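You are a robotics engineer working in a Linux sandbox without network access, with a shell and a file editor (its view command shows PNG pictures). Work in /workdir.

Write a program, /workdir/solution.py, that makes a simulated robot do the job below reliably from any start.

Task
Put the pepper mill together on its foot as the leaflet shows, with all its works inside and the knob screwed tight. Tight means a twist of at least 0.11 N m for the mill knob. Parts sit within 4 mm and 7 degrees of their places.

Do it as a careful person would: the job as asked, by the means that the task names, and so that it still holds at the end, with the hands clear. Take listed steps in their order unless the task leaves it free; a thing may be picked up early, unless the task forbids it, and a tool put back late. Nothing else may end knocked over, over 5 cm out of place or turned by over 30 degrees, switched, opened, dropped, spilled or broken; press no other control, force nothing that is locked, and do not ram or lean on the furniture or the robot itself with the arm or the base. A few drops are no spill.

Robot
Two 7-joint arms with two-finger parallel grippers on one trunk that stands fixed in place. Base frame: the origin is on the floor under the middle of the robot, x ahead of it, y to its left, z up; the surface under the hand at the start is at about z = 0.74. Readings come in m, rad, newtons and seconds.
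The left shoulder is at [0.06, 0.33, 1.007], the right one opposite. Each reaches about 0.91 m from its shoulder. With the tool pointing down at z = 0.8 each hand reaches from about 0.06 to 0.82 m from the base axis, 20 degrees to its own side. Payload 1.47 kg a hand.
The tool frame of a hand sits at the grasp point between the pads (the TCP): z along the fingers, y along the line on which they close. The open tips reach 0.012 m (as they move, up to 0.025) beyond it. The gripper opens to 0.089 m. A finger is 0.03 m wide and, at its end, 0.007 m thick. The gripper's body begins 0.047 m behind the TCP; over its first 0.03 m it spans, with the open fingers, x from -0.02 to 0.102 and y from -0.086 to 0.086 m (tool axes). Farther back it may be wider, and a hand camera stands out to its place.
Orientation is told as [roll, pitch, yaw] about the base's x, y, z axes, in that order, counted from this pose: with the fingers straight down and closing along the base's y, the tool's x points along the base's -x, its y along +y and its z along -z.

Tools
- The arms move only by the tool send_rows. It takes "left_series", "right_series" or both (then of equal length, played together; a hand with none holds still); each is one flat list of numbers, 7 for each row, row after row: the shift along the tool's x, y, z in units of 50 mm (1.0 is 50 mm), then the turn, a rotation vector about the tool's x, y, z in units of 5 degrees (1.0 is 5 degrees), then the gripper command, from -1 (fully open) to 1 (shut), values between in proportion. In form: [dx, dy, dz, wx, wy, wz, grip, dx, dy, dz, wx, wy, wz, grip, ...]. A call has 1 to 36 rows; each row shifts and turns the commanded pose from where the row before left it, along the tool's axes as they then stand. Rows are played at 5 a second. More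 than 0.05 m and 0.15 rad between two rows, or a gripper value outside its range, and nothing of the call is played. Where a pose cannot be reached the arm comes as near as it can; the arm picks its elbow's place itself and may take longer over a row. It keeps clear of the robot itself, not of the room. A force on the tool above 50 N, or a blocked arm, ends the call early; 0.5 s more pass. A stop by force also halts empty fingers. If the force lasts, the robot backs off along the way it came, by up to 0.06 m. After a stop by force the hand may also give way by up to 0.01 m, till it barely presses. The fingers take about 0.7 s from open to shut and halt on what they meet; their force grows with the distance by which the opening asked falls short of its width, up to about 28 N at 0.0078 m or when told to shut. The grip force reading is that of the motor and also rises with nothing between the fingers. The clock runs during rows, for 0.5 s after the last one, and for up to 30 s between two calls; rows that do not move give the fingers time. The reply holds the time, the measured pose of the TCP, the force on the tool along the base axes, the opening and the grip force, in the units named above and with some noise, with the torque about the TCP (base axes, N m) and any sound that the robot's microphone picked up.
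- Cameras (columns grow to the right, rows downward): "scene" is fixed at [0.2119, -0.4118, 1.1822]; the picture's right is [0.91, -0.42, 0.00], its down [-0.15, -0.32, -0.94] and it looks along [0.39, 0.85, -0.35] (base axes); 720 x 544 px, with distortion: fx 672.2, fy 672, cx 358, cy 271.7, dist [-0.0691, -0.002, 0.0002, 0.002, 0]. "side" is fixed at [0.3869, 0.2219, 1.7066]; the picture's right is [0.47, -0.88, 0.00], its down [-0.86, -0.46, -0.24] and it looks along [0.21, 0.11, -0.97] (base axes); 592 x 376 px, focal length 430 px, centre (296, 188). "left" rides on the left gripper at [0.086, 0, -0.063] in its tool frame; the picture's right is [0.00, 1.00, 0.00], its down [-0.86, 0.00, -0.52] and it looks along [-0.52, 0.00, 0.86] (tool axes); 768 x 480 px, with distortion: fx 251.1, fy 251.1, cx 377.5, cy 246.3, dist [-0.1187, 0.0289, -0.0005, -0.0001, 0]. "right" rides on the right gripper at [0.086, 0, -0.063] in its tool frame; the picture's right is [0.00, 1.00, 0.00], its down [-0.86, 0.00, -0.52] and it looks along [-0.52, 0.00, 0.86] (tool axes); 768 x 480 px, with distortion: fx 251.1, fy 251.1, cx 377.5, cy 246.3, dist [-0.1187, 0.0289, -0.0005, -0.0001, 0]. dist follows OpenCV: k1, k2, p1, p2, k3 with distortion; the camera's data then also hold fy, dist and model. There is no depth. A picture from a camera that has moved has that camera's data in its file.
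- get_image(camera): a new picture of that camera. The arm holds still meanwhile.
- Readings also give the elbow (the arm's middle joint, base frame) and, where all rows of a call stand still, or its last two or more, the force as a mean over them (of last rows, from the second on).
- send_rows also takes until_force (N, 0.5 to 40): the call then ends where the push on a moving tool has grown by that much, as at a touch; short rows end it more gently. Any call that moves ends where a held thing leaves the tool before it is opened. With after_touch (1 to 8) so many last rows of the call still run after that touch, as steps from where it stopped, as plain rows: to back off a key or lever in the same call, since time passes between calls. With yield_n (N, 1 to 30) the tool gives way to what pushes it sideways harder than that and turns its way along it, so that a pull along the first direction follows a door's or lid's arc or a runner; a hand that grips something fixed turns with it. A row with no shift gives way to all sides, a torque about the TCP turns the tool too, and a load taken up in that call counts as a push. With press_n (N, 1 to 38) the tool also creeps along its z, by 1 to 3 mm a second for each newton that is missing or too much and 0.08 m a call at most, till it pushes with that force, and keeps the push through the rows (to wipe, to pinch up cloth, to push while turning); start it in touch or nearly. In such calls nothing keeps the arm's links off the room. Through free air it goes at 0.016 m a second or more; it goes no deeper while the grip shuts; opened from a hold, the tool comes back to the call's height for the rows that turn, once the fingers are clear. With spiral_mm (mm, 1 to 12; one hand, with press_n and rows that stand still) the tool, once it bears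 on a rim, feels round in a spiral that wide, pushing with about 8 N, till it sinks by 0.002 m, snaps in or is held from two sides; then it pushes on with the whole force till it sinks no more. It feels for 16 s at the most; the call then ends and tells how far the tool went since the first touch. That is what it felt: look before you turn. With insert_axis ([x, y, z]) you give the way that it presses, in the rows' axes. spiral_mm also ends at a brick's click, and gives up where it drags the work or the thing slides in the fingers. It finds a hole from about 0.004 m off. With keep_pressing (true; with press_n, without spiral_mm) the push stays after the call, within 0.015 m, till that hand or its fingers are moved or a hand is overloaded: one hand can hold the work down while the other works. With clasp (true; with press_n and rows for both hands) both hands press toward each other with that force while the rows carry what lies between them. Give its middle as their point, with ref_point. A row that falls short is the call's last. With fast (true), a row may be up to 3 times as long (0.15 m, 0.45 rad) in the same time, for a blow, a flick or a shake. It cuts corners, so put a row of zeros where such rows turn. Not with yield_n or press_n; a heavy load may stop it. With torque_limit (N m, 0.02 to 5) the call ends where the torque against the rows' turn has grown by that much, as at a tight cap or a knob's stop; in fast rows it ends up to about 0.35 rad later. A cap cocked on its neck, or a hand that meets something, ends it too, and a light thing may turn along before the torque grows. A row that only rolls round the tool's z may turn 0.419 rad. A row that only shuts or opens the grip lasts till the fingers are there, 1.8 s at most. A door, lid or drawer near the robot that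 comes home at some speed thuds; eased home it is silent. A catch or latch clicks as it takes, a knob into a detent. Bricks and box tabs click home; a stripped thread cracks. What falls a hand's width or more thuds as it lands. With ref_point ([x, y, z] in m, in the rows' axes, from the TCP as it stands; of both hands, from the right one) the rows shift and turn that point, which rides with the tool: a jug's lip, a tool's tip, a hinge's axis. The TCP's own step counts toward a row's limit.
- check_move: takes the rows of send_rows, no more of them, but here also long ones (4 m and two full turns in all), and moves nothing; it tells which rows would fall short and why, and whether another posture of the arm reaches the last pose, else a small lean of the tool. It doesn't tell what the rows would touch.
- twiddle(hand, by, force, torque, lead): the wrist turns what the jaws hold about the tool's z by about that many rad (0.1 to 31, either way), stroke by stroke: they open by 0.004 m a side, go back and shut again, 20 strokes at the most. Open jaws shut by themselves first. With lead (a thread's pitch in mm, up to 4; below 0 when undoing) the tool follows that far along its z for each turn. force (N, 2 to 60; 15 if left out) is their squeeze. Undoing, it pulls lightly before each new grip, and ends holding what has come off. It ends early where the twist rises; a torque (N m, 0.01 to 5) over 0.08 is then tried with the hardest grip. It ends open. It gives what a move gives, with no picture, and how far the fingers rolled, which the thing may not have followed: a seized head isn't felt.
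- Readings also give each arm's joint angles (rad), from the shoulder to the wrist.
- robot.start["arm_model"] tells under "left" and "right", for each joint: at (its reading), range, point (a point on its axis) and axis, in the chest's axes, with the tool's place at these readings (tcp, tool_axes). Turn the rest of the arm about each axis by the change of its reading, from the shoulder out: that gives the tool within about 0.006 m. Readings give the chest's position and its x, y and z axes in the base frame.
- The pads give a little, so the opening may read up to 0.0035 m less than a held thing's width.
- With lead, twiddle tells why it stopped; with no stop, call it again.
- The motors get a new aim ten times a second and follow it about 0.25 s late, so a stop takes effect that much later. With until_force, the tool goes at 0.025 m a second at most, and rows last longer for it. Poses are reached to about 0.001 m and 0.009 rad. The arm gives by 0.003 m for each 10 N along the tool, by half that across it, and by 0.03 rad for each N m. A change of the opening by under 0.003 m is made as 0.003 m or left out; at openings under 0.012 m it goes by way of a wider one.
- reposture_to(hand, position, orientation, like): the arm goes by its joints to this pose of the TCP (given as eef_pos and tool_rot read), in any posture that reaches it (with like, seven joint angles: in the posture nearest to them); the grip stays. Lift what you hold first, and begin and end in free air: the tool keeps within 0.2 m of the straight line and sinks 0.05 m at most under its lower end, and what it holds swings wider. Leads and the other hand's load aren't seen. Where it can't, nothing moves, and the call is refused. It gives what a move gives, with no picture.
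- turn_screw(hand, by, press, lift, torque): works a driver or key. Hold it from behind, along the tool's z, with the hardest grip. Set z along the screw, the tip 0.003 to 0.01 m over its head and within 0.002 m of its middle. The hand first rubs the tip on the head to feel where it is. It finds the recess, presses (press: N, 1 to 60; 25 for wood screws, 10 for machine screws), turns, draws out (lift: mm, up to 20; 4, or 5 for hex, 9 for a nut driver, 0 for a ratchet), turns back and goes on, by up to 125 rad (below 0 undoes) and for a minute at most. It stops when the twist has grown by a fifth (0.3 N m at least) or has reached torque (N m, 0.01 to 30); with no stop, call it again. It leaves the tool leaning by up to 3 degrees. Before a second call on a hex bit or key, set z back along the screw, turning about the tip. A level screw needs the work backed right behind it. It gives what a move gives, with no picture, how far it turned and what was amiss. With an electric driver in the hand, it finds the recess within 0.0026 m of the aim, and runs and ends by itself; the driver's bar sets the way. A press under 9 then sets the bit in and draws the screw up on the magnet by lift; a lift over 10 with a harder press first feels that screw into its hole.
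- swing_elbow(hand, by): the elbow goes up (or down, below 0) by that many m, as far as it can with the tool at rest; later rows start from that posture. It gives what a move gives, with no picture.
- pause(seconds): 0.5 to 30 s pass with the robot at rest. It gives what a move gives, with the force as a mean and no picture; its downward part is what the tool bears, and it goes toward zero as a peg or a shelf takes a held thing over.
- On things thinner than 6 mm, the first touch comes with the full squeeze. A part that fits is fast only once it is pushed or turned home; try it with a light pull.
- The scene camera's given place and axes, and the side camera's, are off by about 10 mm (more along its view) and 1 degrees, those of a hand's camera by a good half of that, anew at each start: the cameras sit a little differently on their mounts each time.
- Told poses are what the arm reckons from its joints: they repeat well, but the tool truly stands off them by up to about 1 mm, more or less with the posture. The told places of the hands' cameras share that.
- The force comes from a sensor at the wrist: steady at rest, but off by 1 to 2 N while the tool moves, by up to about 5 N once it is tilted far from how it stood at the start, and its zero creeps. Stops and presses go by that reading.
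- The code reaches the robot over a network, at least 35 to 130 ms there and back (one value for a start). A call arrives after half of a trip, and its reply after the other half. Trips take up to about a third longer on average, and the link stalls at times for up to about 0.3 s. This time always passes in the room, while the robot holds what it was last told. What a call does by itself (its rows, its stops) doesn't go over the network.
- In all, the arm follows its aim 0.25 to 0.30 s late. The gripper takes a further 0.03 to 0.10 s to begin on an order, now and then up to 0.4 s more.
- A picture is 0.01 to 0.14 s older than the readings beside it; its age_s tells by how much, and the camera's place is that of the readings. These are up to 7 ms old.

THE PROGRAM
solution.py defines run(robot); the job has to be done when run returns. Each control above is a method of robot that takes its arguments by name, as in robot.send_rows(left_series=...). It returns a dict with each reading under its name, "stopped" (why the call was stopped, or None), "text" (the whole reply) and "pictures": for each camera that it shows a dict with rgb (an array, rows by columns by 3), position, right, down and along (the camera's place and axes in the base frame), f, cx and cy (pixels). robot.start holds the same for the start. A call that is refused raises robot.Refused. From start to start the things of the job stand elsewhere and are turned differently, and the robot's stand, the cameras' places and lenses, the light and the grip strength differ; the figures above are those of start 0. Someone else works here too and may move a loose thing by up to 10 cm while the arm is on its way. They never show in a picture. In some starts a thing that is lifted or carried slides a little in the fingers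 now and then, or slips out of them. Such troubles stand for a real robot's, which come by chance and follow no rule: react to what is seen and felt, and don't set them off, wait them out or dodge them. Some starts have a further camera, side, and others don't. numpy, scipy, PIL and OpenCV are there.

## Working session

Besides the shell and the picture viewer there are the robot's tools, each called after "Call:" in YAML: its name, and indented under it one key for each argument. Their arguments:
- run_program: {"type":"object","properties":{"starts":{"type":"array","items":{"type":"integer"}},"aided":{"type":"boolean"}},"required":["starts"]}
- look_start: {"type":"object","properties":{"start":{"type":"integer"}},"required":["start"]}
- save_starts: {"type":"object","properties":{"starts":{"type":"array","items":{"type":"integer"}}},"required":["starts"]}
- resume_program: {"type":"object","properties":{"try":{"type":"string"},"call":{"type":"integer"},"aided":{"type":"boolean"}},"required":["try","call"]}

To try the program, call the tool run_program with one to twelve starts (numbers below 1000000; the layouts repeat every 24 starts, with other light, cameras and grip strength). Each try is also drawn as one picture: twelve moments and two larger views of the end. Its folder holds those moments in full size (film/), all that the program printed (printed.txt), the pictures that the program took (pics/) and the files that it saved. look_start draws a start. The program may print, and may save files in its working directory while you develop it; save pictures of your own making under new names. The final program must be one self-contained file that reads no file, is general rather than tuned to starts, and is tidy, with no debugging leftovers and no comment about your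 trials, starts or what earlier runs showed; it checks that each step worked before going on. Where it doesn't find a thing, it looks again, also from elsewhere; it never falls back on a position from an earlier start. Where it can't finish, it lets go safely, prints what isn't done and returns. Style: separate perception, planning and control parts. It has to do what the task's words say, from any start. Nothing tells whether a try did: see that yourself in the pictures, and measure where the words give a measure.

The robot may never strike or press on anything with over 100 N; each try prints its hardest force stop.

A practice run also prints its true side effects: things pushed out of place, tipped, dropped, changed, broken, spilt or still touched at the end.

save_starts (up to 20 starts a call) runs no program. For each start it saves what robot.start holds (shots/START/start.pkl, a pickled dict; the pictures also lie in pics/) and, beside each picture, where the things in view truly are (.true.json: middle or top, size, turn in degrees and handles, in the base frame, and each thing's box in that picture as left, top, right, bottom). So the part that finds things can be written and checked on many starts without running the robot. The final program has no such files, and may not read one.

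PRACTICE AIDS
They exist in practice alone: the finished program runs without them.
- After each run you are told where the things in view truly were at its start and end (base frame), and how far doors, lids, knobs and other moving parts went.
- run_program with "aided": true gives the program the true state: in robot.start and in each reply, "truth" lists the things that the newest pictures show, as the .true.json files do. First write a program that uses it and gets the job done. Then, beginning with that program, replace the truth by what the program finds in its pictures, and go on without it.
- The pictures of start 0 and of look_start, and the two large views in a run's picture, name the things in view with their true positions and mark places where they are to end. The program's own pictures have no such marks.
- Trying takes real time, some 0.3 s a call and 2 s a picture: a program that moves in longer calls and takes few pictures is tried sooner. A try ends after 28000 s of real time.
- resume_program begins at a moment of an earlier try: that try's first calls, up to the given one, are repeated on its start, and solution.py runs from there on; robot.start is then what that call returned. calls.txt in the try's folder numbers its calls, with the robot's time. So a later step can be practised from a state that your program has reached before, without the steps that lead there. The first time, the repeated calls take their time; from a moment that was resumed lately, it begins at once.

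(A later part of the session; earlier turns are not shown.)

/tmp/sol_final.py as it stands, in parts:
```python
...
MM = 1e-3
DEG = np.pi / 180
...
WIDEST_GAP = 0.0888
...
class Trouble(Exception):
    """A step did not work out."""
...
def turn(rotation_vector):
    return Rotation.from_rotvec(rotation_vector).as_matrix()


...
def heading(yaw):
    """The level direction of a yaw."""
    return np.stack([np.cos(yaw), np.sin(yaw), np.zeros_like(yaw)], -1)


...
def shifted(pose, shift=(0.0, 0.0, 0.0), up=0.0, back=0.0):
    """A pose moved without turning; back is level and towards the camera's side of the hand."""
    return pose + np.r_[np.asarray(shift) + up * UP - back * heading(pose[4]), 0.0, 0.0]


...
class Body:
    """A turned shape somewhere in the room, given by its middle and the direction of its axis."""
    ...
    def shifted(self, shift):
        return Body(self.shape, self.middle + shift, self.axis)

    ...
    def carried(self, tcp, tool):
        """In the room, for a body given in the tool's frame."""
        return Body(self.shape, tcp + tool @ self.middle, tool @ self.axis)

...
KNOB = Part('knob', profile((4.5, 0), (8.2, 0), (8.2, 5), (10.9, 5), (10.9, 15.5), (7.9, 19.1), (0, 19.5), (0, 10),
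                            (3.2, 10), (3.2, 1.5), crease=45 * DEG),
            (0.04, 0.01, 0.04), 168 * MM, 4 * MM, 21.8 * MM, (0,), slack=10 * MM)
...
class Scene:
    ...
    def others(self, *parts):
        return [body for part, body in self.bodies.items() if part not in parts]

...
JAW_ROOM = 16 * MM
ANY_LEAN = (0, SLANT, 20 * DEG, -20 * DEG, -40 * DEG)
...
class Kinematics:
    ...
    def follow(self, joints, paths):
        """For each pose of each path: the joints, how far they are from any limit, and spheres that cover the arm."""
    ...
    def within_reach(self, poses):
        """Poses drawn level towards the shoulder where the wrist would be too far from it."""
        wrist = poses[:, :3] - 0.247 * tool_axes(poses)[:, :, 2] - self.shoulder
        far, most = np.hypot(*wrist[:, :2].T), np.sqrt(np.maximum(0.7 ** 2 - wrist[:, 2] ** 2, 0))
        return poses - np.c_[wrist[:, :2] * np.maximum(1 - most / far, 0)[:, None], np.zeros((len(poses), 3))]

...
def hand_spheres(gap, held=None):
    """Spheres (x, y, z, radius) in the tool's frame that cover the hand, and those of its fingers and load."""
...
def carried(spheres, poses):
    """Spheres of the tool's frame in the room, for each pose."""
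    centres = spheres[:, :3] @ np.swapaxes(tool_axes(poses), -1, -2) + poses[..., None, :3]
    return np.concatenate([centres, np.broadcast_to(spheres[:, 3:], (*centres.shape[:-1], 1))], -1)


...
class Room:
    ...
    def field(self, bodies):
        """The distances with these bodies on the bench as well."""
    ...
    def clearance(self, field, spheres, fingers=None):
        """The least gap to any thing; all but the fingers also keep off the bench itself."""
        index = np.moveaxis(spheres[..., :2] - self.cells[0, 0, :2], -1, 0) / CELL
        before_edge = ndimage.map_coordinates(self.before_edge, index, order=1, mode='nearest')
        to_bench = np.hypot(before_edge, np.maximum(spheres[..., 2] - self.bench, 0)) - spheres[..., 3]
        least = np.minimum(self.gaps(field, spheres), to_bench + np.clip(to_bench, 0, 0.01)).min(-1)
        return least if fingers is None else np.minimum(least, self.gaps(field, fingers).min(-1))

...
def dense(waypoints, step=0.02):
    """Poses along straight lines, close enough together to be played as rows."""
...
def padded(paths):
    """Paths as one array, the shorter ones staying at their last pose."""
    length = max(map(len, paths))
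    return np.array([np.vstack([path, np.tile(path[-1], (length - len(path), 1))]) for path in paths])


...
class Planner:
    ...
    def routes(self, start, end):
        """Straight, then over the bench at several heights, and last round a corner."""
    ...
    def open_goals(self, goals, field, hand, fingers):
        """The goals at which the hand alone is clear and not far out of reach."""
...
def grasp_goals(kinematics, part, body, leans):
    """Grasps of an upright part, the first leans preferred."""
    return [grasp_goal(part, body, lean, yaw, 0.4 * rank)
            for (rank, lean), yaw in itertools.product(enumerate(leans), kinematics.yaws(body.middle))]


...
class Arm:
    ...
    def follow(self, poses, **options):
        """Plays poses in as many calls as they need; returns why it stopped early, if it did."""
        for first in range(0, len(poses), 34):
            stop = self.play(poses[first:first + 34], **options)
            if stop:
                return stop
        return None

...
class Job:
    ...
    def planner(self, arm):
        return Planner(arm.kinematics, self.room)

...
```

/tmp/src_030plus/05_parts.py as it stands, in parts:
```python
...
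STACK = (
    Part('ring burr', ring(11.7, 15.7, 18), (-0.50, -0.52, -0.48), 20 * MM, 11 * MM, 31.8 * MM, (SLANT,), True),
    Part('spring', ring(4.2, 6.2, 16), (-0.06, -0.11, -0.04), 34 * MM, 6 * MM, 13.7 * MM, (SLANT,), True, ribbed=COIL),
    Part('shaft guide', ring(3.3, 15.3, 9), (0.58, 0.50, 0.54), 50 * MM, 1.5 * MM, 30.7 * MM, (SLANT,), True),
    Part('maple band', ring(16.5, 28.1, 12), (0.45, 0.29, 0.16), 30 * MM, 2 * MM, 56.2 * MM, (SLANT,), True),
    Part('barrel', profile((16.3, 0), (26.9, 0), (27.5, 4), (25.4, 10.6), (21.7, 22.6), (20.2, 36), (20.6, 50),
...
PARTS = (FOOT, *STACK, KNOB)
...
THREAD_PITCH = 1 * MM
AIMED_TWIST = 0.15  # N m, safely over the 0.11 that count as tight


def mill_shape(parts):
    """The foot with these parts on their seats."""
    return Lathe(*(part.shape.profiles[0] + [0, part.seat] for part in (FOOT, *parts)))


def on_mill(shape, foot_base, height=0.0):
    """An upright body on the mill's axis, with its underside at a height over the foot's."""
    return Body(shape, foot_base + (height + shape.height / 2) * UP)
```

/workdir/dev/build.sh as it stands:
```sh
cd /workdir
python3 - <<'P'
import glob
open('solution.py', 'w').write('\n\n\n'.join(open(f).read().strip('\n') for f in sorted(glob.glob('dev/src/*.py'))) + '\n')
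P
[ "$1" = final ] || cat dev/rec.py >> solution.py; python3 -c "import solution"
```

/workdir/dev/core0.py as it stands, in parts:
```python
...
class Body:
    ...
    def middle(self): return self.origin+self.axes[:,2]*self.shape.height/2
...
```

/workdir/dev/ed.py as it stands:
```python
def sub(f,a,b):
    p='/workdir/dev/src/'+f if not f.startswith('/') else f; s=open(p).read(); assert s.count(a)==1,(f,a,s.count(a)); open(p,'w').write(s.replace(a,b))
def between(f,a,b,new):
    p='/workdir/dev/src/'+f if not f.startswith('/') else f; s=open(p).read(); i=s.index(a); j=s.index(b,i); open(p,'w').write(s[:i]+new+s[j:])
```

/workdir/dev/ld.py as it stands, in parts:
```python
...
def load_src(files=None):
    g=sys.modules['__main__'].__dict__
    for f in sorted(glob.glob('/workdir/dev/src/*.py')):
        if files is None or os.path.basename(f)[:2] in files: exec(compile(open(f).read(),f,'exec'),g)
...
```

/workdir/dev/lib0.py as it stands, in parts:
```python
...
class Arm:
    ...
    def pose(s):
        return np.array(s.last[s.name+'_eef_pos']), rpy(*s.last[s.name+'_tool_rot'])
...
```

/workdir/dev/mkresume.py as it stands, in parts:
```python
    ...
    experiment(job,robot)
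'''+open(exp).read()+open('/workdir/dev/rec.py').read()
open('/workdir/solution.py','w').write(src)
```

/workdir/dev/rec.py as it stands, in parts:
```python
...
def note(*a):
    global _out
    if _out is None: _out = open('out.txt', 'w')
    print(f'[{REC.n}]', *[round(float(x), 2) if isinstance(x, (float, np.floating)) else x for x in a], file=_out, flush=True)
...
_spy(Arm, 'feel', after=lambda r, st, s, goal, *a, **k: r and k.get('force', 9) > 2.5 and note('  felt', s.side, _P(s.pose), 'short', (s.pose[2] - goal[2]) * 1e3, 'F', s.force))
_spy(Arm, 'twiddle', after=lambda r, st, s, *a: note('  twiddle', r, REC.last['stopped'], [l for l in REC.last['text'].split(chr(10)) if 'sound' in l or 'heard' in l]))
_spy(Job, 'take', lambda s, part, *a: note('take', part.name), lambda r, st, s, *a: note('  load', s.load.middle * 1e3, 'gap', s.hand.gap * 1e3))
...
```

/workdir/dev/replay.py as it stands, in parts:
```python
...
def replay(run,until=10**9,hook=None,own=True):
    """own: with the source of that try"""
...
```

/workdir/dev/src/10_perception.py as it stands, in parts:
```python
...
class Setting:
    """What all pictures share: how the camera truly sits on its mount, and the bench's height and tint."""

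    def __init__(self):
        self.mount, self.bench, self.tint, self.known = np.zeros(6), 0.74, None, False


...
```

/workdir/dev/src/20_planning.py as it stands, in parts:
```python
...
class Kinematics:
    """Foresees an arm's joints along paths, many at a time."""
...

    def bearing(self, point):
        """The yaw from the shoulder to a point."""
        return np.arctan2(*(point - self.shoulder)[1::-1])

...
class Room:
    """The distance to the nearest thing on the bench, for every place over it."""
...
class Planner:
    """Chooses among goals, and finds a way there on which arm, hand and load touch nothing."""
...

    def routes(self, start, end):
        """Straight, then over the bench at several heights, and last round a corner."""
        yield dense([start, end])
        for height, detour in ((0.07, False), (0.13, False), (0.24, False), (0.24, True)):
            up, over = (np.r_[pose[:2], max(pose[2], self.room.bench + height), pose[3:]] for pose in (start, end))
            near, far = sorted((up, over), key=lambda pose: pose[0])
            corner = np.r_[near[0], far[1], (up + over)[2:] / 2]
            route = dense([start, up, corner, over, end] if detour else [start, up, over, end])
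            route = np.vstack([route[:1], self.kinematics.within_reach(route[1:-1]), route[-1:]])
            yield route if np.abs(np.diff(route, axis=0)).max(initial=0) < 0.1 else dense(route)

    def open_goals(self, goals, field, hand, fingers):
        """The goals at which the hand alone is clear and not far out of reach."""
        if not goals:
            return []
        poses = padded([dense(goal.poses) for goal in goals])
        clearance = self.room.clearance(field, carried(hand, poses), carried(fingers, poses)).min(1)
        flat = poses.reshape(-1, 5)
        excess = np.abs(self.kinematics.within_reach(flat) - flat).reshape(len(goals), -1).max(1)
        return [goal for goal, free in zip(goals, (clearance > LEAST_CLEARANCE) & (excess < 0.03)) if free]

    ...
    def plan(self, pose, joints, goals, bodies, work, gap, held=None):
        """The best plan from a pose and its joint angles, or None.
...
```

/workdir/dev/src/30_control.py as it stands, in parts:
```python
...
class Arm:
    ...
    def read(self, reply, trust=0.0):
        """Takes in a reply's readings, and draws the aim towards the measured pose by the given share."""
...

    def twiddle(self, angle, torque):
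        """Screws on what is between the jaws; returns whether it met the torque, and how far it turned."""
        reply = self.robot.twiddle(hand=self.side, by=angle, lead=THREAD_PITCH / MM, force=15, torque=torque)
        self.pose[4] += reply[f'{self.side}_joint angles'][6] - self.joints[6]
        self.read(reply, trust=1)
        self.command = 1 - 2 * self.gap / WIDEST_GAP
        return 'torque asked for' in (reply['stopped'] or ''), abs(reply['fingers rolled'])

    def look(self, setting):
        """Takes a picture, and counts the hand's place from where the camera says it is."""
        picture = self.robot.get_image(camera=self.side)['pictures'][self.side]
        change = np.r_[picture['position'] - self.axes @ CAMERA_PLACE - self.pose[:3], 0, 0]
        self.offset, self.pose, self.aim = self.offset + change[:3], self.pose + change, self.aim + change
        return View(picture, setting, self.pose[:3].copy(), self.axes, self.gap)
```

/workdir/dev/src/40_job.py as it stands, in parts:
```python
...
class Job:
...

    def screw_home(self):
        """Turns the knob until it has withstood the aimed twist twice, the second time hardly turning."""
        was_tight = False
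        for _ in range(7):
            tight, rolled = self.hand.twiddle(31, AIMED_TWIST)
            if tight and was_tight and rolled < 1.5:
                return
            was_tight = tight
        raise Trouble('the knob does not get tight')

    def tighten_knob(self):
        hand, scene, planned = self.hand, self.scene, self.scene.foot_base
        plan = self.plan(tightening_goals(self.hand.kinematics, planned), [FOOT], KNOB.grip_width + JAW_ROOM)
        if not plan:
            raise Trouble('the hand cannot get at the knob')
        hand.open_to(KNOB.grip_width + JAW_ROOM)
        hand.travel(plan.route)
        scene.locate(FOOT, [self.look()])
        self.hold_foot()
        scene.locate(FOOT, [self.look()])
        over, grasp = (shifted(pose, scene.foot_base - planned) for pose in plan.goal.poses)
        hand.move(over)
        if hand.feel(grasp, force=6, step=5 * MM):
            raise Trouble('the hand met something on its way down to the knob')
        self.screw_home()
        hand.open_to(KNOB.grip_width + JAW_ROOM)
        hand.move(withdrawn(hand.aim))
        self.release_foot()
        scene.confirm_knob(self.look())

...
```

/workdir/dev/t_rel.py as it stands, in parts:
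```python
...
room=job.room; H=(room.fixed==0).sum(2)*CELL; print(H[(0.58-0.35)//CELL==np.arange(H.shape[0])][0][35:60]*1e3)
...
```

```bash
cd /workdir; cat dev/replay.py; grep -n -E "TROUBLE|survey|take |set_down|plan" runs/040_start125/out.txt | cut -c1-220 | tail -50 | head -40; echo; grep -n -E "take knob|set_down" -A3 runs/029_start125/out.txt | cut -c1-200 | tail -20
```

```text
"""replay.py RUN : runs the present source on a recorded try; gives REPLAY hooks"""
import sys; sys.path.insert(0,'/workdir/dev')
from ld import *
class End(BaseException): pass
class Fake:
    class Refused(Exception): pass
    def __init__(s,run,until=10**9): s.C=calls(run); s.start=s.C[0][2]; s.n=0; s.until=until
    def __getattr__(s,name):
        def call(**kw):
            s.n+=1
            if s.n>=len(s.C) or s.n>s.until: raise End('end')
            n,k,r=s.C[s.n]
            if n!=name: raise End(f'deviates at {s.n}: {name} for {n}')
            if isinstance(r,str): raise s.Refused(r)
            return r
        return call
def replay(run,until=10**9,hook=None,own=True):
    """own: with the source of that try"""
    src=open(f'/workdir/runs/{run}/solution.py').read().split('# ---- development recorder')[0] if own else ''.join(open(f).read() for f in sorted(glob.glob('/workdir/dev/src/*.py')))
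    g=sys.modules['__main__'].__dict__; exec(compile(src,'sol','exec'),g)
    robot=Fake(run,until); J=[]; V={}
    old=g['Job'].__init__
    def init(s,r): J.append(s); old(s,r)
    g['Job'].__init__=init
    ol=g['Arm'].look
    def look(s,*a): v=ol(s,*a); V[robot.n]=v; v.truth=robot.C[robot.n][2].get('truth'); v.load=J[0].load; v.part=J[0].part; v.bodies=dict(J[0].scene.bodies); return v
    g['Arm'].look=look
    if hook: hook(g,robot)
    try: g['run'](robot)
    except (End,Exception) as e: print('replay:',repr(e)[:80])
    return J[0],V,robot
def save(ims,name,cols=4): cv2.imwrite(f'/workdir/pics/{name}.png',tile(ims,cols))
156:[286]   plan None
157:[286]   plan None
159:[286]   plan None
160:[286]   plan None
161:[286]   plan None
162:[286] TROUBLE the hand cannot get at the knob
165:[304] survey 7 True fitted 9 missing [] [('knob', array([797., 502., 749.]), 0, [0.797, 0.501, 0.75], 0)]
166:[304]   plan (7.3, array([ 797.4,  501.9,  928.8,   38. , -341.9]), 30)
167:[306]   plan None
168:[306]   plan None
169:[306]   plan None
171:[306]   plan None
172:[306]   plan None
173:[306]   plan None
174:[306] TROUBLE the hand cannot get at the knob
177:[324] survey 7 True fitted 9 missing [] [('knob', array([798., 502., 749.]), 0, [0.797, 0.501, 0.75], 0)]
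178:[324]   plan (8.3, array([ 797.5,  501.7,  929.2,   38. , -341.9]), 30)
179:[326]   plan None
180:[326]   plan None
181:[326]   plan None
183:[326]   plan None
184:[326]   plan None
185:[326]   plan None
186:[326] TROUBLE the hand cannot get at the knob
189:[344] survey 7 True fitted 9 missing [] [('knob', array([798., 502., 749.]), 0, [0.797, 0.501, 0.75], 0)]
190:[344]   plan (9.3, array([ 797.8,  501.9,  929.2,   38. , -341.9]), 30)
191:[346]   plan None
192:[346]   plan None
193:[346]   plan None
195:[346]   plan None
196:[346]   plan None
197:[346]   plan None
198:[346] TROUBLE the hand cannot get at the knob
201:[364] survey 7 True fitted 9 missing [] [('knob', array([798., 502., 749.]), 0, [0.797, 0.501, 0.75], 0)]
202:[364]   plan (10.3, array([ 797.6,  501.8,  929.2,   38. , -341.9]), 30)
203:[366]   plan None
204:[366]   plan None
205:[366]   plan None
207:[366]   plan None
208:[366]   plan None

8:[26] set_down foot
9-[26]   plan (0.2, array([ 531.3,  262.6,  929.2,   38. , -262. ]), 9)
10-[29]   felt left [ 532.1  262.2  899.4   38.  -262.2] short 4.25 F [-0.8  0.3  0.7]
11-[31]   plan (2.7, array([ 593.2,  241.3,  831.2,   38. , -214.3]), 12)
--
120:[236] take knob
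121-[239]   locate knob [798.8 501.5] by [ 1.4 -0.6  0. ] like 0.48
122-[242]   locate knob [798. 502.] by [-0.8  0.5  0.9] like 0.46
123-[246]   load [11.9  0.4 19.3] gap 21.6
124:[246] set_down knob
125-[246]   plan (0.2, array([660.5, 477.9, 802. ,  37.8, -61.4]), 7)
126-[249]   felt left [661.2 478.  772.5  37.9 -61.3] short 4.56 F [ 0.8 -0.1 -0.2]
127-[251]   plan (2.1, array([ 662. ,  476. ,  809.1,    0. , -301.4]), 45)
--
133:[260] take knob
134-[263]   locate knob [662.  475.7] by [-0.1  0.1  0.2] like 0.32
135-[266]   locate knob [662.3 475.7] by [ 0.2 -0.   0.4] like 0.46
136-[270]   load [-1.   0.2 18.9] gap 21.6
```

View /workdir/runs/040_start125/film.png

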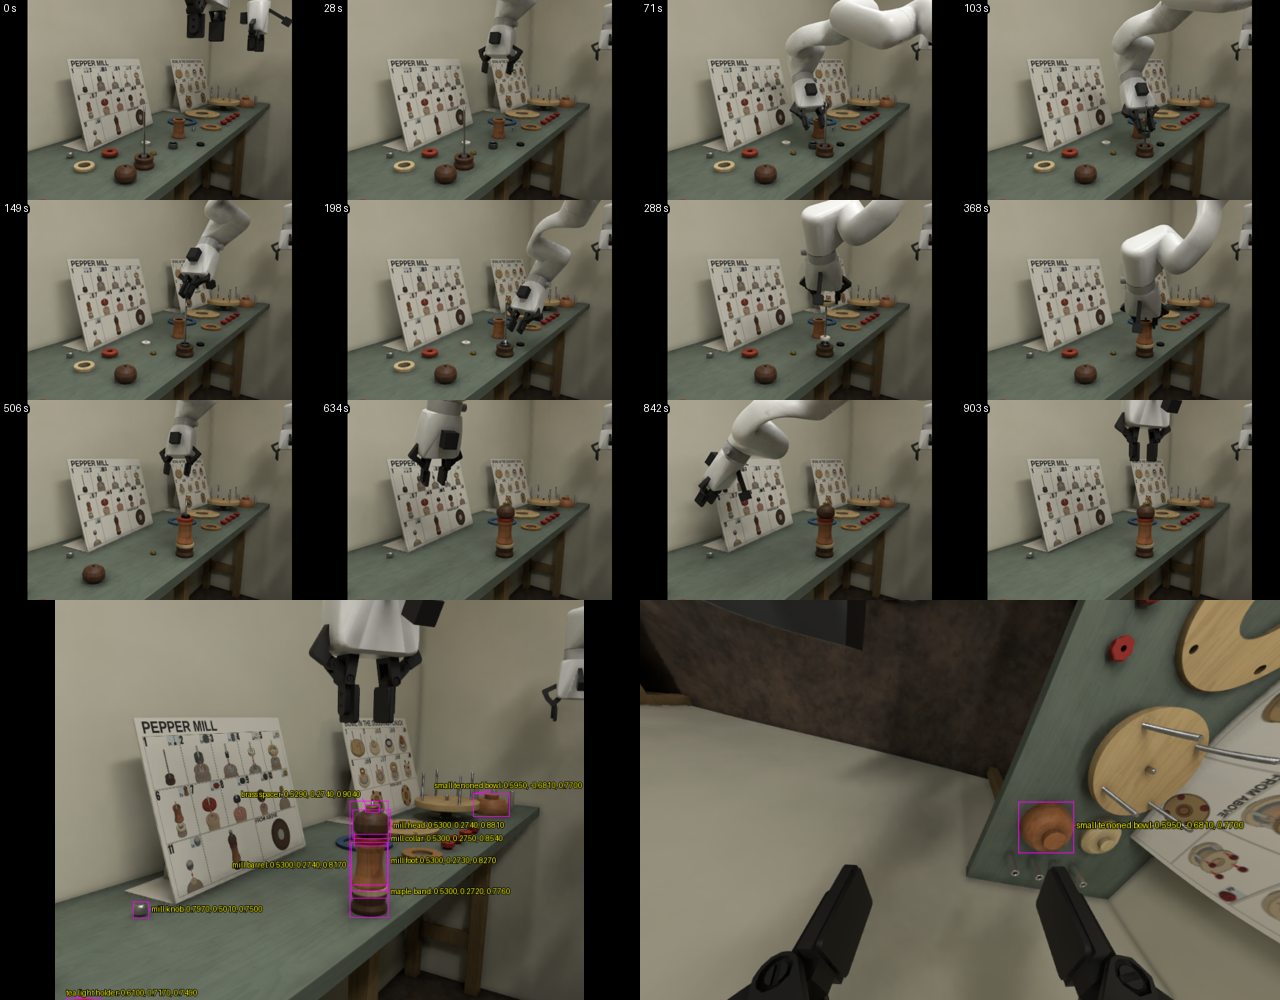

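```bash
cd /workdir; grep -n -E "TROUBLE|survey|take |set_down|plan" runs/040_start125/out.txt | cut -c1-200 | sed -n 28,48p; cat > dev/t_k125.py <<'E'
import sys; sys.path.insert(0,'/workdir/dev')
from replay import *
import pickle
job,V,robot=replay('040_start125',until=int(sys.argv[1]))
body=job.scene.bodies[KNOB]; print(body.middle, job.hand.aim, job.hand.joints)
pickle.dump(dict(start={k:v for k,v in robot.start.items() if k!='pictures'}, top=job.room.top, heights=job.room.heights, bench=job.room.bench, aim=job.hand.aim, joints=job.hand.joints, knob=body.middle, foot=job.scene.foot_base), open(f'/tmp/k125_{sys.argv[1]}.pkl','wb'))
pl=job.planner(job.hand); field=job.room.field(job.scene.others(KNOB)); hand,fingers=hand_spheres(KNOB.grip_width+JAW_ROOM)
goals=grasp_goals(job.hand.kinematics,KNOB,body,ANY_LEAN)
poses=padded([dense(g.poses) for g in goals])
cl=job.room.clearance(field,carried(hand,poses),carried(fingers,poses)).min(1)
flat=poses.reshape(-1,5); ex=np.abs(job.hand.kinematics.within_reach(flat)-flat).reshape(len(goals),-1).max(1)
for g,c,e in zip(goals,cl,ex):
    if e<0.05 and c>-0.01:
        best=[]
        for route in pl.routes(job.hand.aim,g.poses[0]):
            path=np.concatenate([route,dense(g.poses)])[None]
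            _,ease,arm=job.hand.kinematics.follow(job.hand.joints,path)
            best.append((round(float(ease.min()),2), int(ease.argmin())-len(route), round(float(job.room.clearance(field,np.concatenate([arm,carried(hand,path)],2)).min())*1e3)))
        print(round(g.poses[0][3]/DEG),round(g.poses[0][4]/DEG),'clear',round(c*1e3,1),'excess',round(e*1e3,1),best)
h=job.room.heights; c=job.room.cells
i=np.argmin(np.abs(c[:,0,0]-body.middle[0])); j=np.argmin(np.abs(c[0,:,1]-body.middle[1]))
np.set_printoptions(linewidth=200)
print((h[i-8:i+16,j-18:j+10]*100).round().astype(int))
E
python3 dev/t_k125.py 286
```

```text
112:[201] take head
113:[204] TROUBLE the head is not where it was
115:[222] survey 7 True fitted 7 missing [] [('knob', array([798., 502., 749.]), 0, [0.797, 0.501, 0.75], 0)]
116:[222]   plan (0.2, array([ 633. ,  555.2,  844.3,    0. , -153.6]), 21)
117:[222] take head
121:[232]   plan (0.4, array([ 530.9,  274.6,  966.6,    0.1, -161.8]), 26)
129:[244]   plan (0.4, array([ 612.1,  329.1,  817.7,    0. , -195.1]), 17)
130:[244] take brass spacer
134:[254]   plan (0.4, array([ 529.9,  274.6,  966.6,    0.1, -191.8]), 16)
143:[264]   plan (5.8, array([ 797.7,  501.8,  929.2,   38. , -341.9]), 32)
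144:[266]   plan None
145:[266]   plan None
146:[266]   plan None
148:[266]   plan None
149:[266]   plan None
150:[266] TROUBLE the hand cannot get at the knob
153:[284] survey 7 True fitted 9 missing [] [('knob', array([798., 502., 749.]), 0, [0.797, 0.501, 0.75], 0)]
154:[284]   plan (6.3, array([ 797.6,  502.1,  929.2,   38. , -341.9]), 30)
155:[286]   plan None
156:[286]   plan None
157:[286]   plan None
Setback: the head is not where it was.
Setback: the hand cannot get at the knob.
Setback: the hand cannot get at the knob.
replay: End('end')
[0.8  0.5  0.75] [ 0.8   0.5   0.93  0.66 -5.97] [-0.55  0.71  0.41  1.48 -0.73  0.41 -2.56]
38 8 clear 15.0 excess 0.0 [(-802.25, -34, -55), (-0.06, 4, -28), (-0.09, -34, -27), (-1.89, -39, -13), (-1.89, -39, -13)]
38 -2 clear 21.6 excess 0.0 [(-532.21, -36, -55), (0.0, -31, -28), (-0.09, -32, -27), (-1.89, -37, -13), (-1.89, -37, -13)]
38 -12 clear 23.3 excess 0.0 [(-400.93, -16, -50), (0.01, -30, -27), (-0.08, -30, -27), (-1.87, -35, -13), (-1.87, -35, -13)]
38 -22 clear 23.0 excess 0.0 [(-658.0, -33, -55), (0.01, -28, -27), (-0.08, -28, -26), (-1.84, -34, -13), (-1.84, -34, -13)]
38 -32 clear 23.6 excess 0.0 [(-444.0, -32, -55), (0.02, -26, -28), (-0.07, -27, -27), (-1.88, -32, -13), (-1.83, -33, -14)]
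38 -42 clear 23.7 excess 0.0 [(-627.16, 2, -55), (0.02, -24, -28), (-0.06, -25, -27), (-1.89, -30, -13), (-1.81, -31, -14)]
38 -52 clear 24.4 excess 6.7 [(-635.57, -27, -55), (0.03, -23, -28), (-0.06, -23, -27), (-1.87, -28, -13), (-1.81, -30, -14)]
38 -62 clear 26.2 excess 31.0 [(-573.25, -2, -54), (-3.99, 4, -27), (-3.99, 4, -26), (-3.91, 4, -12), (-3.91, 4, -14)]
38 -332 clear -2.0 excess 0.0 [(-0.04, 4, -2), (-0.04, 4, -2), (-0.04, 4, -2), (-0.03, 4, -2), (-0.03, 4, -2)]
38 -342 clear 7.4 excess 0.0 [(-0.12, 4, 7), (-0.12, 4, 7), (-0.12, 4, 7), (-0.12, 4, 7), (-0.12, 4, 7)]
20 8 clear 2.1 excess 0.0 [(-715.93, -8, -55), (0.16, -65, -23), (0.14, -35, -23), (-0.06, -41, -11), (-0.06, -41, -11)]
20 -2 clear 8.2 excess 0.0 [(-522.2, -28, -55), (0.16, -63, -23), (0.15, -33, -23), (-0.05, -39, -12), (-0.05, -39, -11)]
20 -12 clear 15.1 excess 0.0 [(-617.58, -32, -55), (0.16, -61, -24), (0.16, -32, -24), (-0.04, -37, -12), (-0.04, -37, -11)]
20 -22 clear 20.0 excess 0.0 [(-464.1, -24, -55), (0.16, -59, -24), (0.16, -60, -24), (-0.02, -35, -12), (-0.02, -35, -11)]
20 -32 clear 19.3 excess 6.3 [(-605.11, 0, -50), (0.16, -58, -23), (0.16, -59, -23), (-0.01, -34, -11), (-0.01, -34, -10)]
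20 -42 clear 19.5 excess 16.9 [(-592.11, -28, -55), (0.11, 0, -23), (0.11, 0, -23), (0.0, -32, -12), (0.0, -33, -10)]
20 -52 clear 20.3 excess 28.7 [(-685.84, 4, -48), (-1.54, -1, -24), (-1.55, -1, -24), (-1.53, -1, -12), (-1.53, -1, -11)]
20 -62 clear 21.4 excess 41.3 [(-541.7, -21, -55), (-10.36, -1, -24), (-10.44, -1, -24), (-10.44, -1, -12), (-10.44, -1, -11)]
20 -302 clear -6.9 excess 6.5 [(0.16, -9, -7), (0.16, -11, -7), (0.16, -12, -7), (0.16, -20, -7), (0.16, -20, -7)]
20 -312 clear -2.4 excess 0.0 [(0.16, -8, -2), (0.16, -10, -2), (0.16, -11, -2), (0.16, -19, -2), (0.16, -20, -2)]
20 -322 clear -5.3 excess 0.0 [(0.16, -6, -5), (0.16, -8, -5), (0.16, -9, -5), (0.16, -17, -5), (0.16, -18, -5)]
20 -332 clear -6.3 excess 0.0 [(0.16, -6, -6), (0.16, -8, -6), (0.16, -8, -6), (0.16, -16, -6), (0.16, -16, -6)]
20 -342 clear -3.3 excess 0.0 [(0.16, -6, -3), (0.16, -8, -3), (0.16, -8, -3), (0.15, -9, -3), (0.15, -9, -3)]
-20 -122 clear -6.9 excess 6.5 [(-169.4, -18, -30), (0.16, -43, -11), (0.16, -44, -9), (0.16, -52, -7), (0.16, -52, -7)]
-20 -132 clear -2.4 excess 0.0 [(-166.38, -23, -29), (0.16, -42, -12), (0.16, -43, -10), (0.16, -51, -5), (0.16, -52, -3)]
-20 -142 clear -5.3 excess 0.0 [(-176.75, 3, -50), (0.16, -40, -14), (0.16, -41, -12), (0.16, -49, -5), (0.16, -50, -5)]
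-20 -152 clear -6.3 excess 0.0 [(-135.19, -14, -25), (0.16, -38, -16), (0.16, -39, -13), (0.16, -47, -6), (0.16, -48, -6)]
-20 -162 clear -3.3 excess 0.0 [(-213.07, -1, -55), (0.16, -37, -17), (0.16, -38, -15), (0.16, -46, -4), (0.16, -46, -4)]
-20 -172 clear 2.1 excess 0.0 [(-240.54, 2, -55), (0.16, -35, -18), (0.16, -36, -16), (0.16, -44, -4), (0.16, -44, -4)]
-20 -182 clear 8.2 excess 0.0 [(-116.61, -12, -19), (0.16, -33, -18), (0.16, -34, -17), (0.16, -42, -4), (0.16, -42, -4)]
-20 -192 clear 15.1 excess 0.0 [(-59.83, -10, -18), (0.16, -32, -18), (0.16, -33, -17), (0.16, -41, -3), (0.16, -42, -4)]
-20 -202 clear 18.2 excess 0.0 [(-115.0, -10, -18), (0.16, -30, -18), (0.16, -31, -16), (0.16, -39, -3), (0.16, -40, -3)]
-20 -212 clear 7.0 excess 6.3 [(-58.91, -7, -18), (0.16, -28, -18), (0.16, -29, -15), (0.16, -37, -4), (0.16, -38, -4)]
-20 -222 clear -3.4 excess 16.9 [(-67.08, -6, -18), (0.14, 0, -13), (0.14, 0, -12), (0.14, 0, -12), (0.14, 0, -12)]
-40 -152 clear -1.2 excess 0.0 [(-65.24, -19, -18), (-0.23, 4, -15), (-0.23, 4, -14), (-0.23, 4, -2), (-0.23, 4, -2)]
-40 -162 clear 8.8 excess 0.0 [(-93.79, -18, -18), (-0.24, 2, -13), (-0.24, 2, -12), (-0.25, 2, -2), (-0.25, 2, -2)]
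-40 -172 clear 15.8 excess 0.0 [(-74.33, -16, -18), (-0.24, 2, -11), (-0.24, 2, -10), (-0.24, 2, -2), (-0.24, 2, -1)]
-40 -182 clear 22.8 excess 0.0 [(-271.42, -1, -55), (-0.22, 4, -8), (-0.22, 4, -6), (-0.23, 4, -1), (-0.23, 4, -1)]
-40 -192 clear 23.5 excess 0.0 [(-272.61, -2, -55), (-0.11, 4, -4), (-0.11, 4, -3), (-0.11, 4, -1), (-0.11, 4, -1)]
-40 -202 clear 23.4 excess 0.0 [(-275.14, -2, -55), (0.04, 4, -1), (0.05, 4, -1), (0.05, 4, -1), (0.05, 4, -1)]
-40 -212 clear 24.1 excess 0.0 [(-261.33, 1, -55), (0.16, -30, 0), (0.16, -31, 0), (0.16, -39, 0), (0.16, -40, 0)]
-40 -222 clear 24.1 excess 0.0 [(-190.41, -1, -55), (0.16, -28, 0), (0.16, -29, 0), (0.16, -37, 2), (0.16, -38, 1)]
-40 -232 clear 25.0 excess 5.4 [(-42.64, -13, -12), (0.16, -27, 0), (0.16, -28, 0), (0.16, -36, 3), (0.16, -36, 3)]
-40 -242 clear 26.9 excess 30.8 [(-196.35, -7, -7), (-3.52, 4, 1), (-3.52, 4, 1), (-3.53, 4, 3), (-3.53, 4, 3)]
[[ 0  0  0  0  0  0  0  0  0  0  0  0  0  0  0  0  0  0  0  0  0  0  0  0  0  0  0  0]
 [ 0  0  0  0  0  0  0  0  0  0  0  0  0  0  0  0  0  0  0  0  0  0  0  0  0  0  0  0]
 [ 0  0  0  0  0  0  0  0  0  0  0  0  0  0  0  0  0  0  0  0  0  0  0  0  0  0  0  0]
 [ 0  0  0  0  0  0  0  0  0  0  0  0  0  0  0  0  0  0  0  0  0  0  0  0  0  0  0  0]
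 [ 0  0  0  0  0  0  0  0  0  0  0  0  0  0  0  0  0  0  0  0  0  0  0  0  0  0  0  0]
 [ 0  0  0  0  0  0  0  0  0  0  0  0  0  0  0  0  0  0  0  0  0  0  0  0  0  0  0  0]
 [ 0 33 33 13 11 10  8  7  5  4  0  0  0  0  0  0  0  0  0  0  0  0  0  0  0  0  0  0]
 [33 33 33 33 19 13 11  9  8  6  0  0  0  0  0  0  0  0  0  0  0  0  0  0  0  0  0  0]
 [33 33 33 33 33 19 16 12 10  8  0  0  0  0  0  0  0  0  0  0  0  0  0  0  0  0  0  0]
 [33 33 33 33 33 33 33 16 13 11  0  0  0  0  0  0  0  0  0  0  0  0  0  0  0  0  0  0]
 [33 33 33 33 33 33 33 33 16 13  0  0  0  0  0  0  0  0  0  0  0  0  0  0  0  0  0  0]
 [33 33 33 33 33 33 33 33 33 13  0  0  0  0  0  0  0  0  0  0  0  0  0  0  0  0  0  0]
 [33 33 33 33 33 33 33 33 33  8  0  0  0  0  0  0  0  0  0  0  0  0  0  0  0  0  0  0]
 [33 33 33 33 33 33 33 33 33  8  0  0  0  0  0  0  0  0  0  0  0  0  0  0  0  0  0  0]
 [33 33 33 33 33 33 33 33 33  7  7  0  0  0  0  0  0  0  0  0  0  0  0  0  0  0  0  0]
 [33 33 33 33 33 33 33 33  7  7  7  0  0  0  0  0  0  0  0  0  0  0  0  0  0  0  0  0]
 [33 33 33 33 33 33 33 33  6  6  6  0  0  0  0  0  0  0  0  0  0  0  0  0  0  0  0  0]
 [33 33 33 33 33 33 33  6  5  5  5  0  0  0  0  0  0  0  0  0  0  0  0  0  0  0  0  0]
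 [33 33 33 33 33 33 33  5  5  5  5  0  0  0  0  0  0  0  0  0  0  0  0  0  0  0  0  0]
 [33 33 33 33 33 33 33  5  5  4  4  0  0  0  0  0  0  0  0  0  0  0  0  0  0  0  0  0]
 [33 33 33 33 33 33  4  4  4  4  4  0  0  0  0  0  0  0  0  0  0  0  0  0  0  0  0  0]
 [33 33 33 33 33 33  4  4  3  3  3  0  0  0  0  0  0  0  0  0  0  0  0  0  0  0  0  0]
 [33 33 33 33 33 33  3  3  3  2  2  0  0  0  0  0  0  0  0  0  0  0  0  0  0  0  0  0]
 [33 33 33 33 33  2  2  2  2  2  2  0  0  0  0  0  0  0  0  0  0  0  0  0  0  0  0  0]]
```

```bash
cd /workdir; cat dev/mock.py; cat dev/ed.py; cat dev/t_same.py
```

```text
"""mock.py a b : planning-only runs of the job on random layouts"""
import sys; sys.path.insert(0,'/workdir/dev')
from ld import *
load_src()
W=pickle.load(open('/workdir/dev/world13.pkl','rb'))
class Rb:
    class Refused(Exception): pass
def play(s,poses,**o):
    poses=np.array(poses); tr,e,_=s.kinematics.follow(s.joints,np.vstack([poses,poses[-1:]])[None]); s.joints=tr[0,-1]; s.aim=poses[-1].copy(); s.pose=s.aim.copy(); s.axes=s.aim_axes=tool_axes(s.aim)
def reposture(s,pose,joints):
    s.joints=np.array(joints,float); play(s,np.tile(pose,(20,1)))
def open_to(s,gap): s.command=float(np.clip(1-2*gap/WIDEST_GAP,-1,1)); s.gap=gap
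Arm.play,Arm.reposture,Arm.open_to,Arm.holds,Arm.twiddle=play,reposture,open_to,lambda s,w:True,lambda s,*a:(True,0)
Job.look=lambda s:None; Job.look_past_load=lambda s:None; Job.look_around=lambda s,p:s.fly(p)
Scene.settle=lambda *a:None; Scene.locate=lambda s,p,*a:s.bodies[p]; Scene.confirm_knob=lambda *a:None; Scene.confirm_seat=lambda s,p,v:s.add_to_mill(p)
Scene.find_all=lambda *a:True
def pick_up(s,p,v): J.hand.gap=p.grip_width; LOG.append(p.name.split()[-1]); return s.bodies.pop(p).in_tool(J.hand.pose[:3],J.hand.axes)
Scene.pick_up=pick_up
Job.lower_to_seat=lambda s,yaw:s.hand.move(upright_pose(s.load,s.scene.foot_base+s.part.seat*UP,yaw))
Job.start_knob=lambda s,yaw:s.hand.move(upright_pose(s.load,s.scene.foot_base+SHAFT_TOP*UP,yaw-FIRST_TURN))
oldplan=Planner.plan
def plan(s,*a,**k):
    r=oldplan(s,*a,**k)
    if r: COST.append((round(float(r.cost),1),s.kinematics.mirror))
    return r
Planner.plan=plan
oi=Job.__init__
def init(s,r):
    global J; oi(s,r); J=s; s.scene.bodies=dict(B); s.scene.setting.bench=bench
Job.__init__=init
def layout(rng,room):
    B={}
    for p in rng.permutation(PARTS):
        for _ in range(999):
            xy=np.array([rng.uniform(0.51,0.83),rng.uniform(-0.03,0.59),0]); b=standing(p.shape,xy,bench)
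            if np.hypot(xy[0]-0.06,xy[1]-0.33)<0.83 and room.gaps(room.fixed,np.array([[*xy[:2],bench+0.01,p.shape.radius]]))[0]>0.035+0.03*(p is FOOT) and all(np.hypot(*(o.middle-b.middle)[:2])>o.spread+b.spread+0.034 for o in B.values()): break
        B[p]=b
    return B
for seed in (range(int(sys.argv[1]),int(sys.argv[2])) if len(sys.argv)==3 else map(int,sys.argv[1].split(','))):
    rng=np.random.default_rng(seed); s=SURV[seed%12]; bench,top,H,mid=W[s]; bench_relief=lambda *a:(top,H)
    robot=Rb(); robot.start=pickle.load(open(f'/workdir/runs/013_start{s}/calls.pkl','rb'))[2]
    B=layout(rng,Room(bench,top,H)) if seed>=12 else {p:Body(p.shape,mid[p.name]) for p in PARTS}
    LOG,COST,t=[],[],time.time(); run(robot); extra=Counter(LOG)-Counter(p.name.split()[-1] for p in PARTS[1:])
    print(seed,'site',J.scene.foot_base[:2] if FOOT in J.scene.bodies else None,'hold',[c for c,m in COST if m<0],'worst',max(c for c,m in COST if m>0),dict(extra),'%.0fs'%(time.time()-t),flush=True)
def sub(f,a,b):
    p='/workdir/dev/src/'+f if not f.startswith('/') else f; s=open(p).read(); assert s.count(a)==1,(f,a,s.count(a)); open(p,'w').write(s.replace(a,b))
def between(f,a,b,new):
    p='/workdir/dev/src/'+f if not f.startswith('/') else f; s=open(p).read(); i=s.index(a); j=s.index(b,i); open(p,'w').write(s[:i]+new+s[j:])
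import sys; sys.path.insert(0,'/workdir/dev')
from replay import *
import replay as rp
worst=[0,0]
class F(Fake):
    def __getattr__(s,name):
        fn=Fake.__getattr__(s,name)
        def call(**kw):
            r=fn(**kw); k=s.C[s.n][1]
            for key in kw:
                if key.endswith('series'):
                    d=np.abs(np.array(kw[key])-k[key]).max() if len(kw[key])==len(k[key]) else 99
                    if d>worst[0]: worst[:]=d,s.n
            return r
        return call
rp.Fake=F
job,V,robot=replay(sys.argv[1],own=False); print(sys.argv[1],robot.n,len(robot.C)-1,worst)
```

```bash
cd /workdir; python3 - <<'E'
import sys; sys.path.insert(0,'dev')
from ed import *
between('20_planning.py','    def routes(self, start, end):','    def open_goals', '''    def routes(self, start, end):
        """Straight, over the bench at several heights, round a corner, and drawn in to where there is room to turn."""
        def raised(height):
            return [np.r_[pose[:2], max(pose[2], self.room.bench + height), pose[3:]] for pose in (start, end)]

        yield dense([start, end])
        up, over = raised(0.24)
        near, far = sorted((up, over), key=lambda pose: pose[0])
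        corner = np.r_[near[0], far[1], (up + over)[2:] / 2]
        drawn_in = [self.kinematics.drawn_in(pose) for pose in (up, over)]
        for stops in (raised(0.07), raised(0.13), [up, over], [up, corner, over], [up, *drawn_in, over]):
            route = dense([start, *stops, end])
            route = np.vstack([route[:1], self.kinematics.within_reach(route[1:-1]), route[-1:]])
            yield route if np.abs(np.diff(route, axis=0)).max(initial=0) < 0.1 else dense(route)

''')
sub('20_planning.py','''    def bearing(self, point):''','''    def drawn_in(self, pose):
        """A pose moved level towards the shoulder if it is far from it."""
        excess = max(np.hypot(*(pose[:3] - self.shoulder)[:2]) - 0.55, 0)
        return shifted(pose, -excess * heading(self.bearing(pose[:3])))

    def bearing(self, point):''')
sub('05_parts.py','''AIMED_TWIST = 0.15  # N m, safely over the 0.11 that count as tight
''','''TEST_TWIST, MOST_TWIST = 0.13, 0.3  # N m; 0.11 count as tight
''')
between('30_control.py','    def twiddle(','    def look(','''    def twiddle(self, angle, torque, squeeze=15):
        """Screws on what is between the jaws by up to an angle, and tells whether it met the torque."""
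        reply = self.robot.twiddle(hand=self.side, by=angle, lead=THREAD_PITCH / MM, force=squeeze, torque=torque)
        self.pose[4] += reply[f'{self.side}_joint angles'][6] - self.joints[6]
        self.read(reply, trust=1)
        self.command = 1 - 2 * self.gap / WIDEST_GAP
        return 'torque asked for' in (reply['stopped'] or '')

''')
between('40_job.py','    def screw_home(','    def tighten_knob','''    def screw_home(self):
        """Runs the knob down, turns on with the hardest grip, and checks that it then stands the test twist.

        The first stop alone proves too little, because the chatter of the jaws on the knob counts as twist.
        """
        if any(self.hand.twiddle(31, TEST_TWIST) for _ in range(4)):
            for _ in range(3):
                self.hand.twiddle(8, MOST_TWIST, squeeze=60)
            if any(self.hand.twiddle(2, TEST_TWIST) for _ in range(3)):
                return
        raise Trouble('the knob does not get tight')

''')
sub('/workdir/dev/mock.py','lambda s,*a:(True,0)','lambda s,*a,**k:True')
sub('/workdir/dev/mock.py','s.scene.setting.bench=bench\n','s.scene.setting.bench=bench\n    if os.environ.get("UNSURE"): s.scene.unsure=set(PARTS[1:])\n')
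sub('/workdir/dev/mock.py','from ld import *\n','from ld import *\nimport os\n')
sub('/workdir/dev/rec.py',"lambda r, st, s, *a: note('  twiddle', r, REC.last['stopped'],","lambda r, st, s, *a, **k: note('  twiddle', a, r, REC.last['stopped'], REC.last['fingers rolled'], s.pose[:3] * 1e3, [(t['name'][5:], t['yaw']) for t in REC.last.get('truth') or [] if t['name'] in ('mill knob', 'mill foot')],")
E
sh dev/build.sh final; cat > dev/t_k125b.py <<'E'
import sys; sys.path.insert(0,'/workdir/dev')
from ld import *
load_src()
D=pickle.load(open('/tmp/k125_286.pkl','rb'))
kin=Kinematics(D['start'],'left'); pl=Planner(kin,Room(D['bench'],D['top'],D['heights']))
knob=Body(KNOB.shape,D['knob']); mill=on_mill(mill_shape(STACK),D['foot'])
for leans in (KNOB.leans, ANY_LEAN):
    t=time.time(); p=pl.plan(D['aim'],D['joints'],grasp_goals(kin,KNOB,knob,leans),[mill],[knob],KNOB.grip_width+JAW_ROOM)
    print(p and (p.cost,p.goal.poses[0]*[1,1,1,1/DEG,1/DEG],len(p.route)), time.time()-t)
E
python3 dev/t_k125b.py; (UNSURE=1 timeout 540 python3 dev/mock.py 0 12 > /tmp/mockA.txt 2>&1 & UNSURE=1 timeout 540 python3 dev/mock.py 12 24 > /tmp/mockB.txt 2>&1; wait); cat /tmp/mockA.txt /tmp/mockB.txt
```

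```text
None 0.017523527145385742
None 0.3227381706237793
0 site [0.53 0.22] hold [1.5] worst 4.2 {'foot': 1} 27s
Setback: the knob cannot be brought over the shaft.
1 site [0.52 0.24] hold [1.5] worst 6.5 {'foot': 1, 'guide': 1, 'knob': 1} 32s
Setback: the knob cannot be brought over the shaft.
2 site [0.52 0.2 ] hold [1.4] worst 5.8 {'foot': 1, 'knob': 1} 29s
3 site [0.53 0.27] hold [1.7] worst 5.7 {'foot': 1, 'burr': 1, 'knob': 1} 31s
Setback: the knob cannot be brought over the shaft.
4 site [0.53 0.27] hold [1.7] worst 2.4 {'foot': 1, 'knob': 1} 32s
5 site [0.52 0.24] hold [1.5] worst 4.9 {'foot': 1} 27s
6 site [0.53 0.27] hold [1.7] worst 6.8 {'foot': 1, 'guide': 1, 'knob': 1} 31s
Setback: the knob cannot be brought over the shaft.
7 site [0.53 0.24] hold [1.5] worst 10.5 {'foot': 1, 'spacer': 1, 'knob': 2} 31s
8 site [0.53 0.26] hold [1.6] worst 2.5 {'foot': 1, 'knob': 1} 30s
Setback: the knob cannot be brought over the shaft.
9 site [0.53 0.26] hold [1.6] worst 6.8 {'foot': 1, 'guide': 1, 'knob': 1} 32s
10 site [0.52 0.14] hold [1.5] worst 6.0 {'foot': 1} 27s
11 site [0.53 0.27] hold [1.7] worst 3.8 {'disc': 1, 'foot': 1} 28s
12 site [0.53 0.25] hold [1.6] worst 4.7 {'foot': 1} 27s
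Setback: the knob cannot be brought over the shaft.
13 site [0.53 0.24] hold [1.5] worst 5.0 {'foot': 1, 'knob': 1} 30s
14 site [0.52 0.28] hold [1.7] worst 2.9 {'foot': 1} 27s
15 site [0.53 0.26] hold [1.6] worst 4.2 {'foot': 1} 27s
16 site [0.53 0.27] hold [1.7] worst 7.4 {'foot': 1, 'knob': 1} 27s
17 site [0.55 0.26] hold [1.7] worst 2.5 {'foot': 1} 28s
18 site [0.53 0.27] hold [1.7] worst 3.5 {'foot': 1} 28s
19 site [0.54 0.26] hold [1.7] worst 2.9 {'foot': 1} 27s
Setback: the knob cannot be brought over the shaft.
20 site [0.51 0.17] hold [1.3] worst 2.7 {'knob': 1} 29s
21 site [0.53 0.22] hold [1.5] worst 7.1 {'foot': 1} 25s
22 site [0.54 0.24] hold [2.0] worst 5.6 {'foot': 1} 26s
Setback: the knob cannot be brought over the shaft.
23 site [0.53 0.18] hold [1.3] worst 6.0 {'foot': 1, 'head': 1, 'knob': 1} 31s
```

```bash
cd /workdir; cat >> dev/t_k125b.py <<'E'
near,far=pl.room.field([mill]),pl.room.field([mill,knob]); hand,fingers=hand_spheres(KNOB.grip_width+JAW_ROOM)
np.set_printoptions(precision=2,suppress=True,linewidth=220)
for g in pl.open_goals(grasp_goals(kin,KNOB,knob,ANY_LEAN),near,hand,fingers):
    route=list(pl.routes(D['aim'],g.poses[0]))[-1]; path=np.concatenate([route,dense(g.poses)])[None]
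    tr,ease,arm=kin.follow(D['joints'],path)
    ca=pl.room.clearance(near,arm)[0]; ch=pl.room.clearance(near,carried(hand,path))[0]
    print(round(g.poses[0][3]/DEG),round(g.poses[0][4]/DEG),len(route),'ease',round(ease.min(),2),ease.argmin(),tr[0,ease.argmin()],'arm',round(ca.min()*1e3),ca.argmin(),'hand',round(ch.min()*1e3),ch.argmin())
E
python3 dev/t_k125b.py
```

```text
None 0.017450332641601562
None 0.31825876235961914
38 8 96 ease -285.34 90 [ 2.96  0.01 -3.05  2.4   0.95  0.14  2.07] arm -55 68 hand 15 100
38 -2 94 ease -188.28 67 [-0.82 -0.02  0.34  2.1   0.88  1.3   2.44] arm -50 66 hand 19 0
38 -12 92 ease -243.84 67 [-0.6   0.6   0.07  0.79  1.08  2.4   2.36] arm -55 66 hand 19 0
38 -22 90 ease -234.87 67 [-0.62  0.35  0.17  1.23  0.91  2.1   2.37] arm -55 66 hand 19 0
38 -32 89 ease -655.41 82 [ 0.2  -2.02  3.05 -0.05  3.05 -1.66  2.95] arm -55 69 hand 19 0
38 -42 87 ease -175.37 64 [-0.3   1.76  0.51 -0.05  0.38  2.67  2.06] arm -50 66 hand 19 0
38 -52 85 ease -174.95 64 [-0.29  1.78  0.51 -0.05  0.38  2.68  2.08] arm -50 66 hand 19 0
38 -342 35 ease -0.09 39 [-0.45  0.97  0.21  1.43 -1.    0.16 -2.26] arm 54 39 hand 7 39
20 -2 94 ease -0.08 14 [-0.91 -0.08  0.68  2.38 -0.08  0.17 -2.97] arm 39 98 hand 8 98
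20 -12 92 ease -0.08 14 [-0.91 -0.08  0.68  2.38 -0.08  0.17 -2.97] arm 45 96 hand 15 96
20 -22 90 ease -0.08 14 [-0.91 -0.08  0.68  2.38 -0.08  0.17 -2.97] arm 49 94 hand 19 0
20 -32 89 ease -0.08 14 [-0.91 -0.08  0.68  2.38 -0.08  0.17 -2.97] arm 53 93 hand 19 0
20 -42 87 ease -0.08 14 [-0.91 -0.08  0.68  2.38 -0.08  0.17 -2.97] arm 54 0 hand 19 0
20 -52 85 ease -1.45 84 [-0.39  1.35  0.39  0.37 -0.06  1.31  1.93] arm 54 0 hand 19 0
-20 -182 64 ease -0.08 14 [-0.91 -0.08  0.68  2.38 -0.08  0.17 -2.97] arm 39 68 hand 8 68
-20 -192 63 ease -0.08 14 [-0.91 -0.08  0.68  2.38 -0.08  0.17 -2.97] arm 45 67 hand 15 67
-20 -202 61 ease -0.08 14 [-0.91 -0.08  0.68  2.38 -0.08  0.17 -2.97] arm 49 65 hand 8 53
-20 -212 59 ease -0.08 14 [-0.91 -0.08  0.68  2.38 -0.08  0.17 -2.97] arm 53 63 hand -4 51
-40 -162 69 ease -0.14 49 [-1.2  -0.12  0.98  2.4   0.09  0.11  0.05] arm 54 0 hand 9 73
-40 -172 67 ease -0.24 71 [-0.45  0.96  0.19  1.51 -0.59 -0.01  0.34] arm 54 0 hand 16 71
-40 -182 66 ease -0.23 70 [-0.55  0.98  0.36  1.53 -0.13  0.02 -0.34] arm 54 0 hand 19 0
-40 -192 64 ease -0.12 68 [-0.64  1.02  0.49  1.48  0.08  0.13 -0.77] arm 54 0 hand 19 0
-40 -202 62 ease -0.08 14 [-0.91 -0.08  0.68  2.38 -0.08  0.17 -2.97] arm 54 0 hand 19 0
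-40 -212 61 ease -0.08 14 [-0.91 -0.08  0.68  2.38 -0.08  0.17 -2.97] arm 54 0 hand 19 0
-40 -222 59 ease -0.08 14 [-0.91 -0.08  0.68  2.38 -0.08  0.17 -2.97] arm 54 0 hand 19 0
-40 -232 58 ease -0.08 14 [-0.91 -0.08  0.68  2.38 -0.08  0.17 -2.97] arm 54 0 hand 19 0
```

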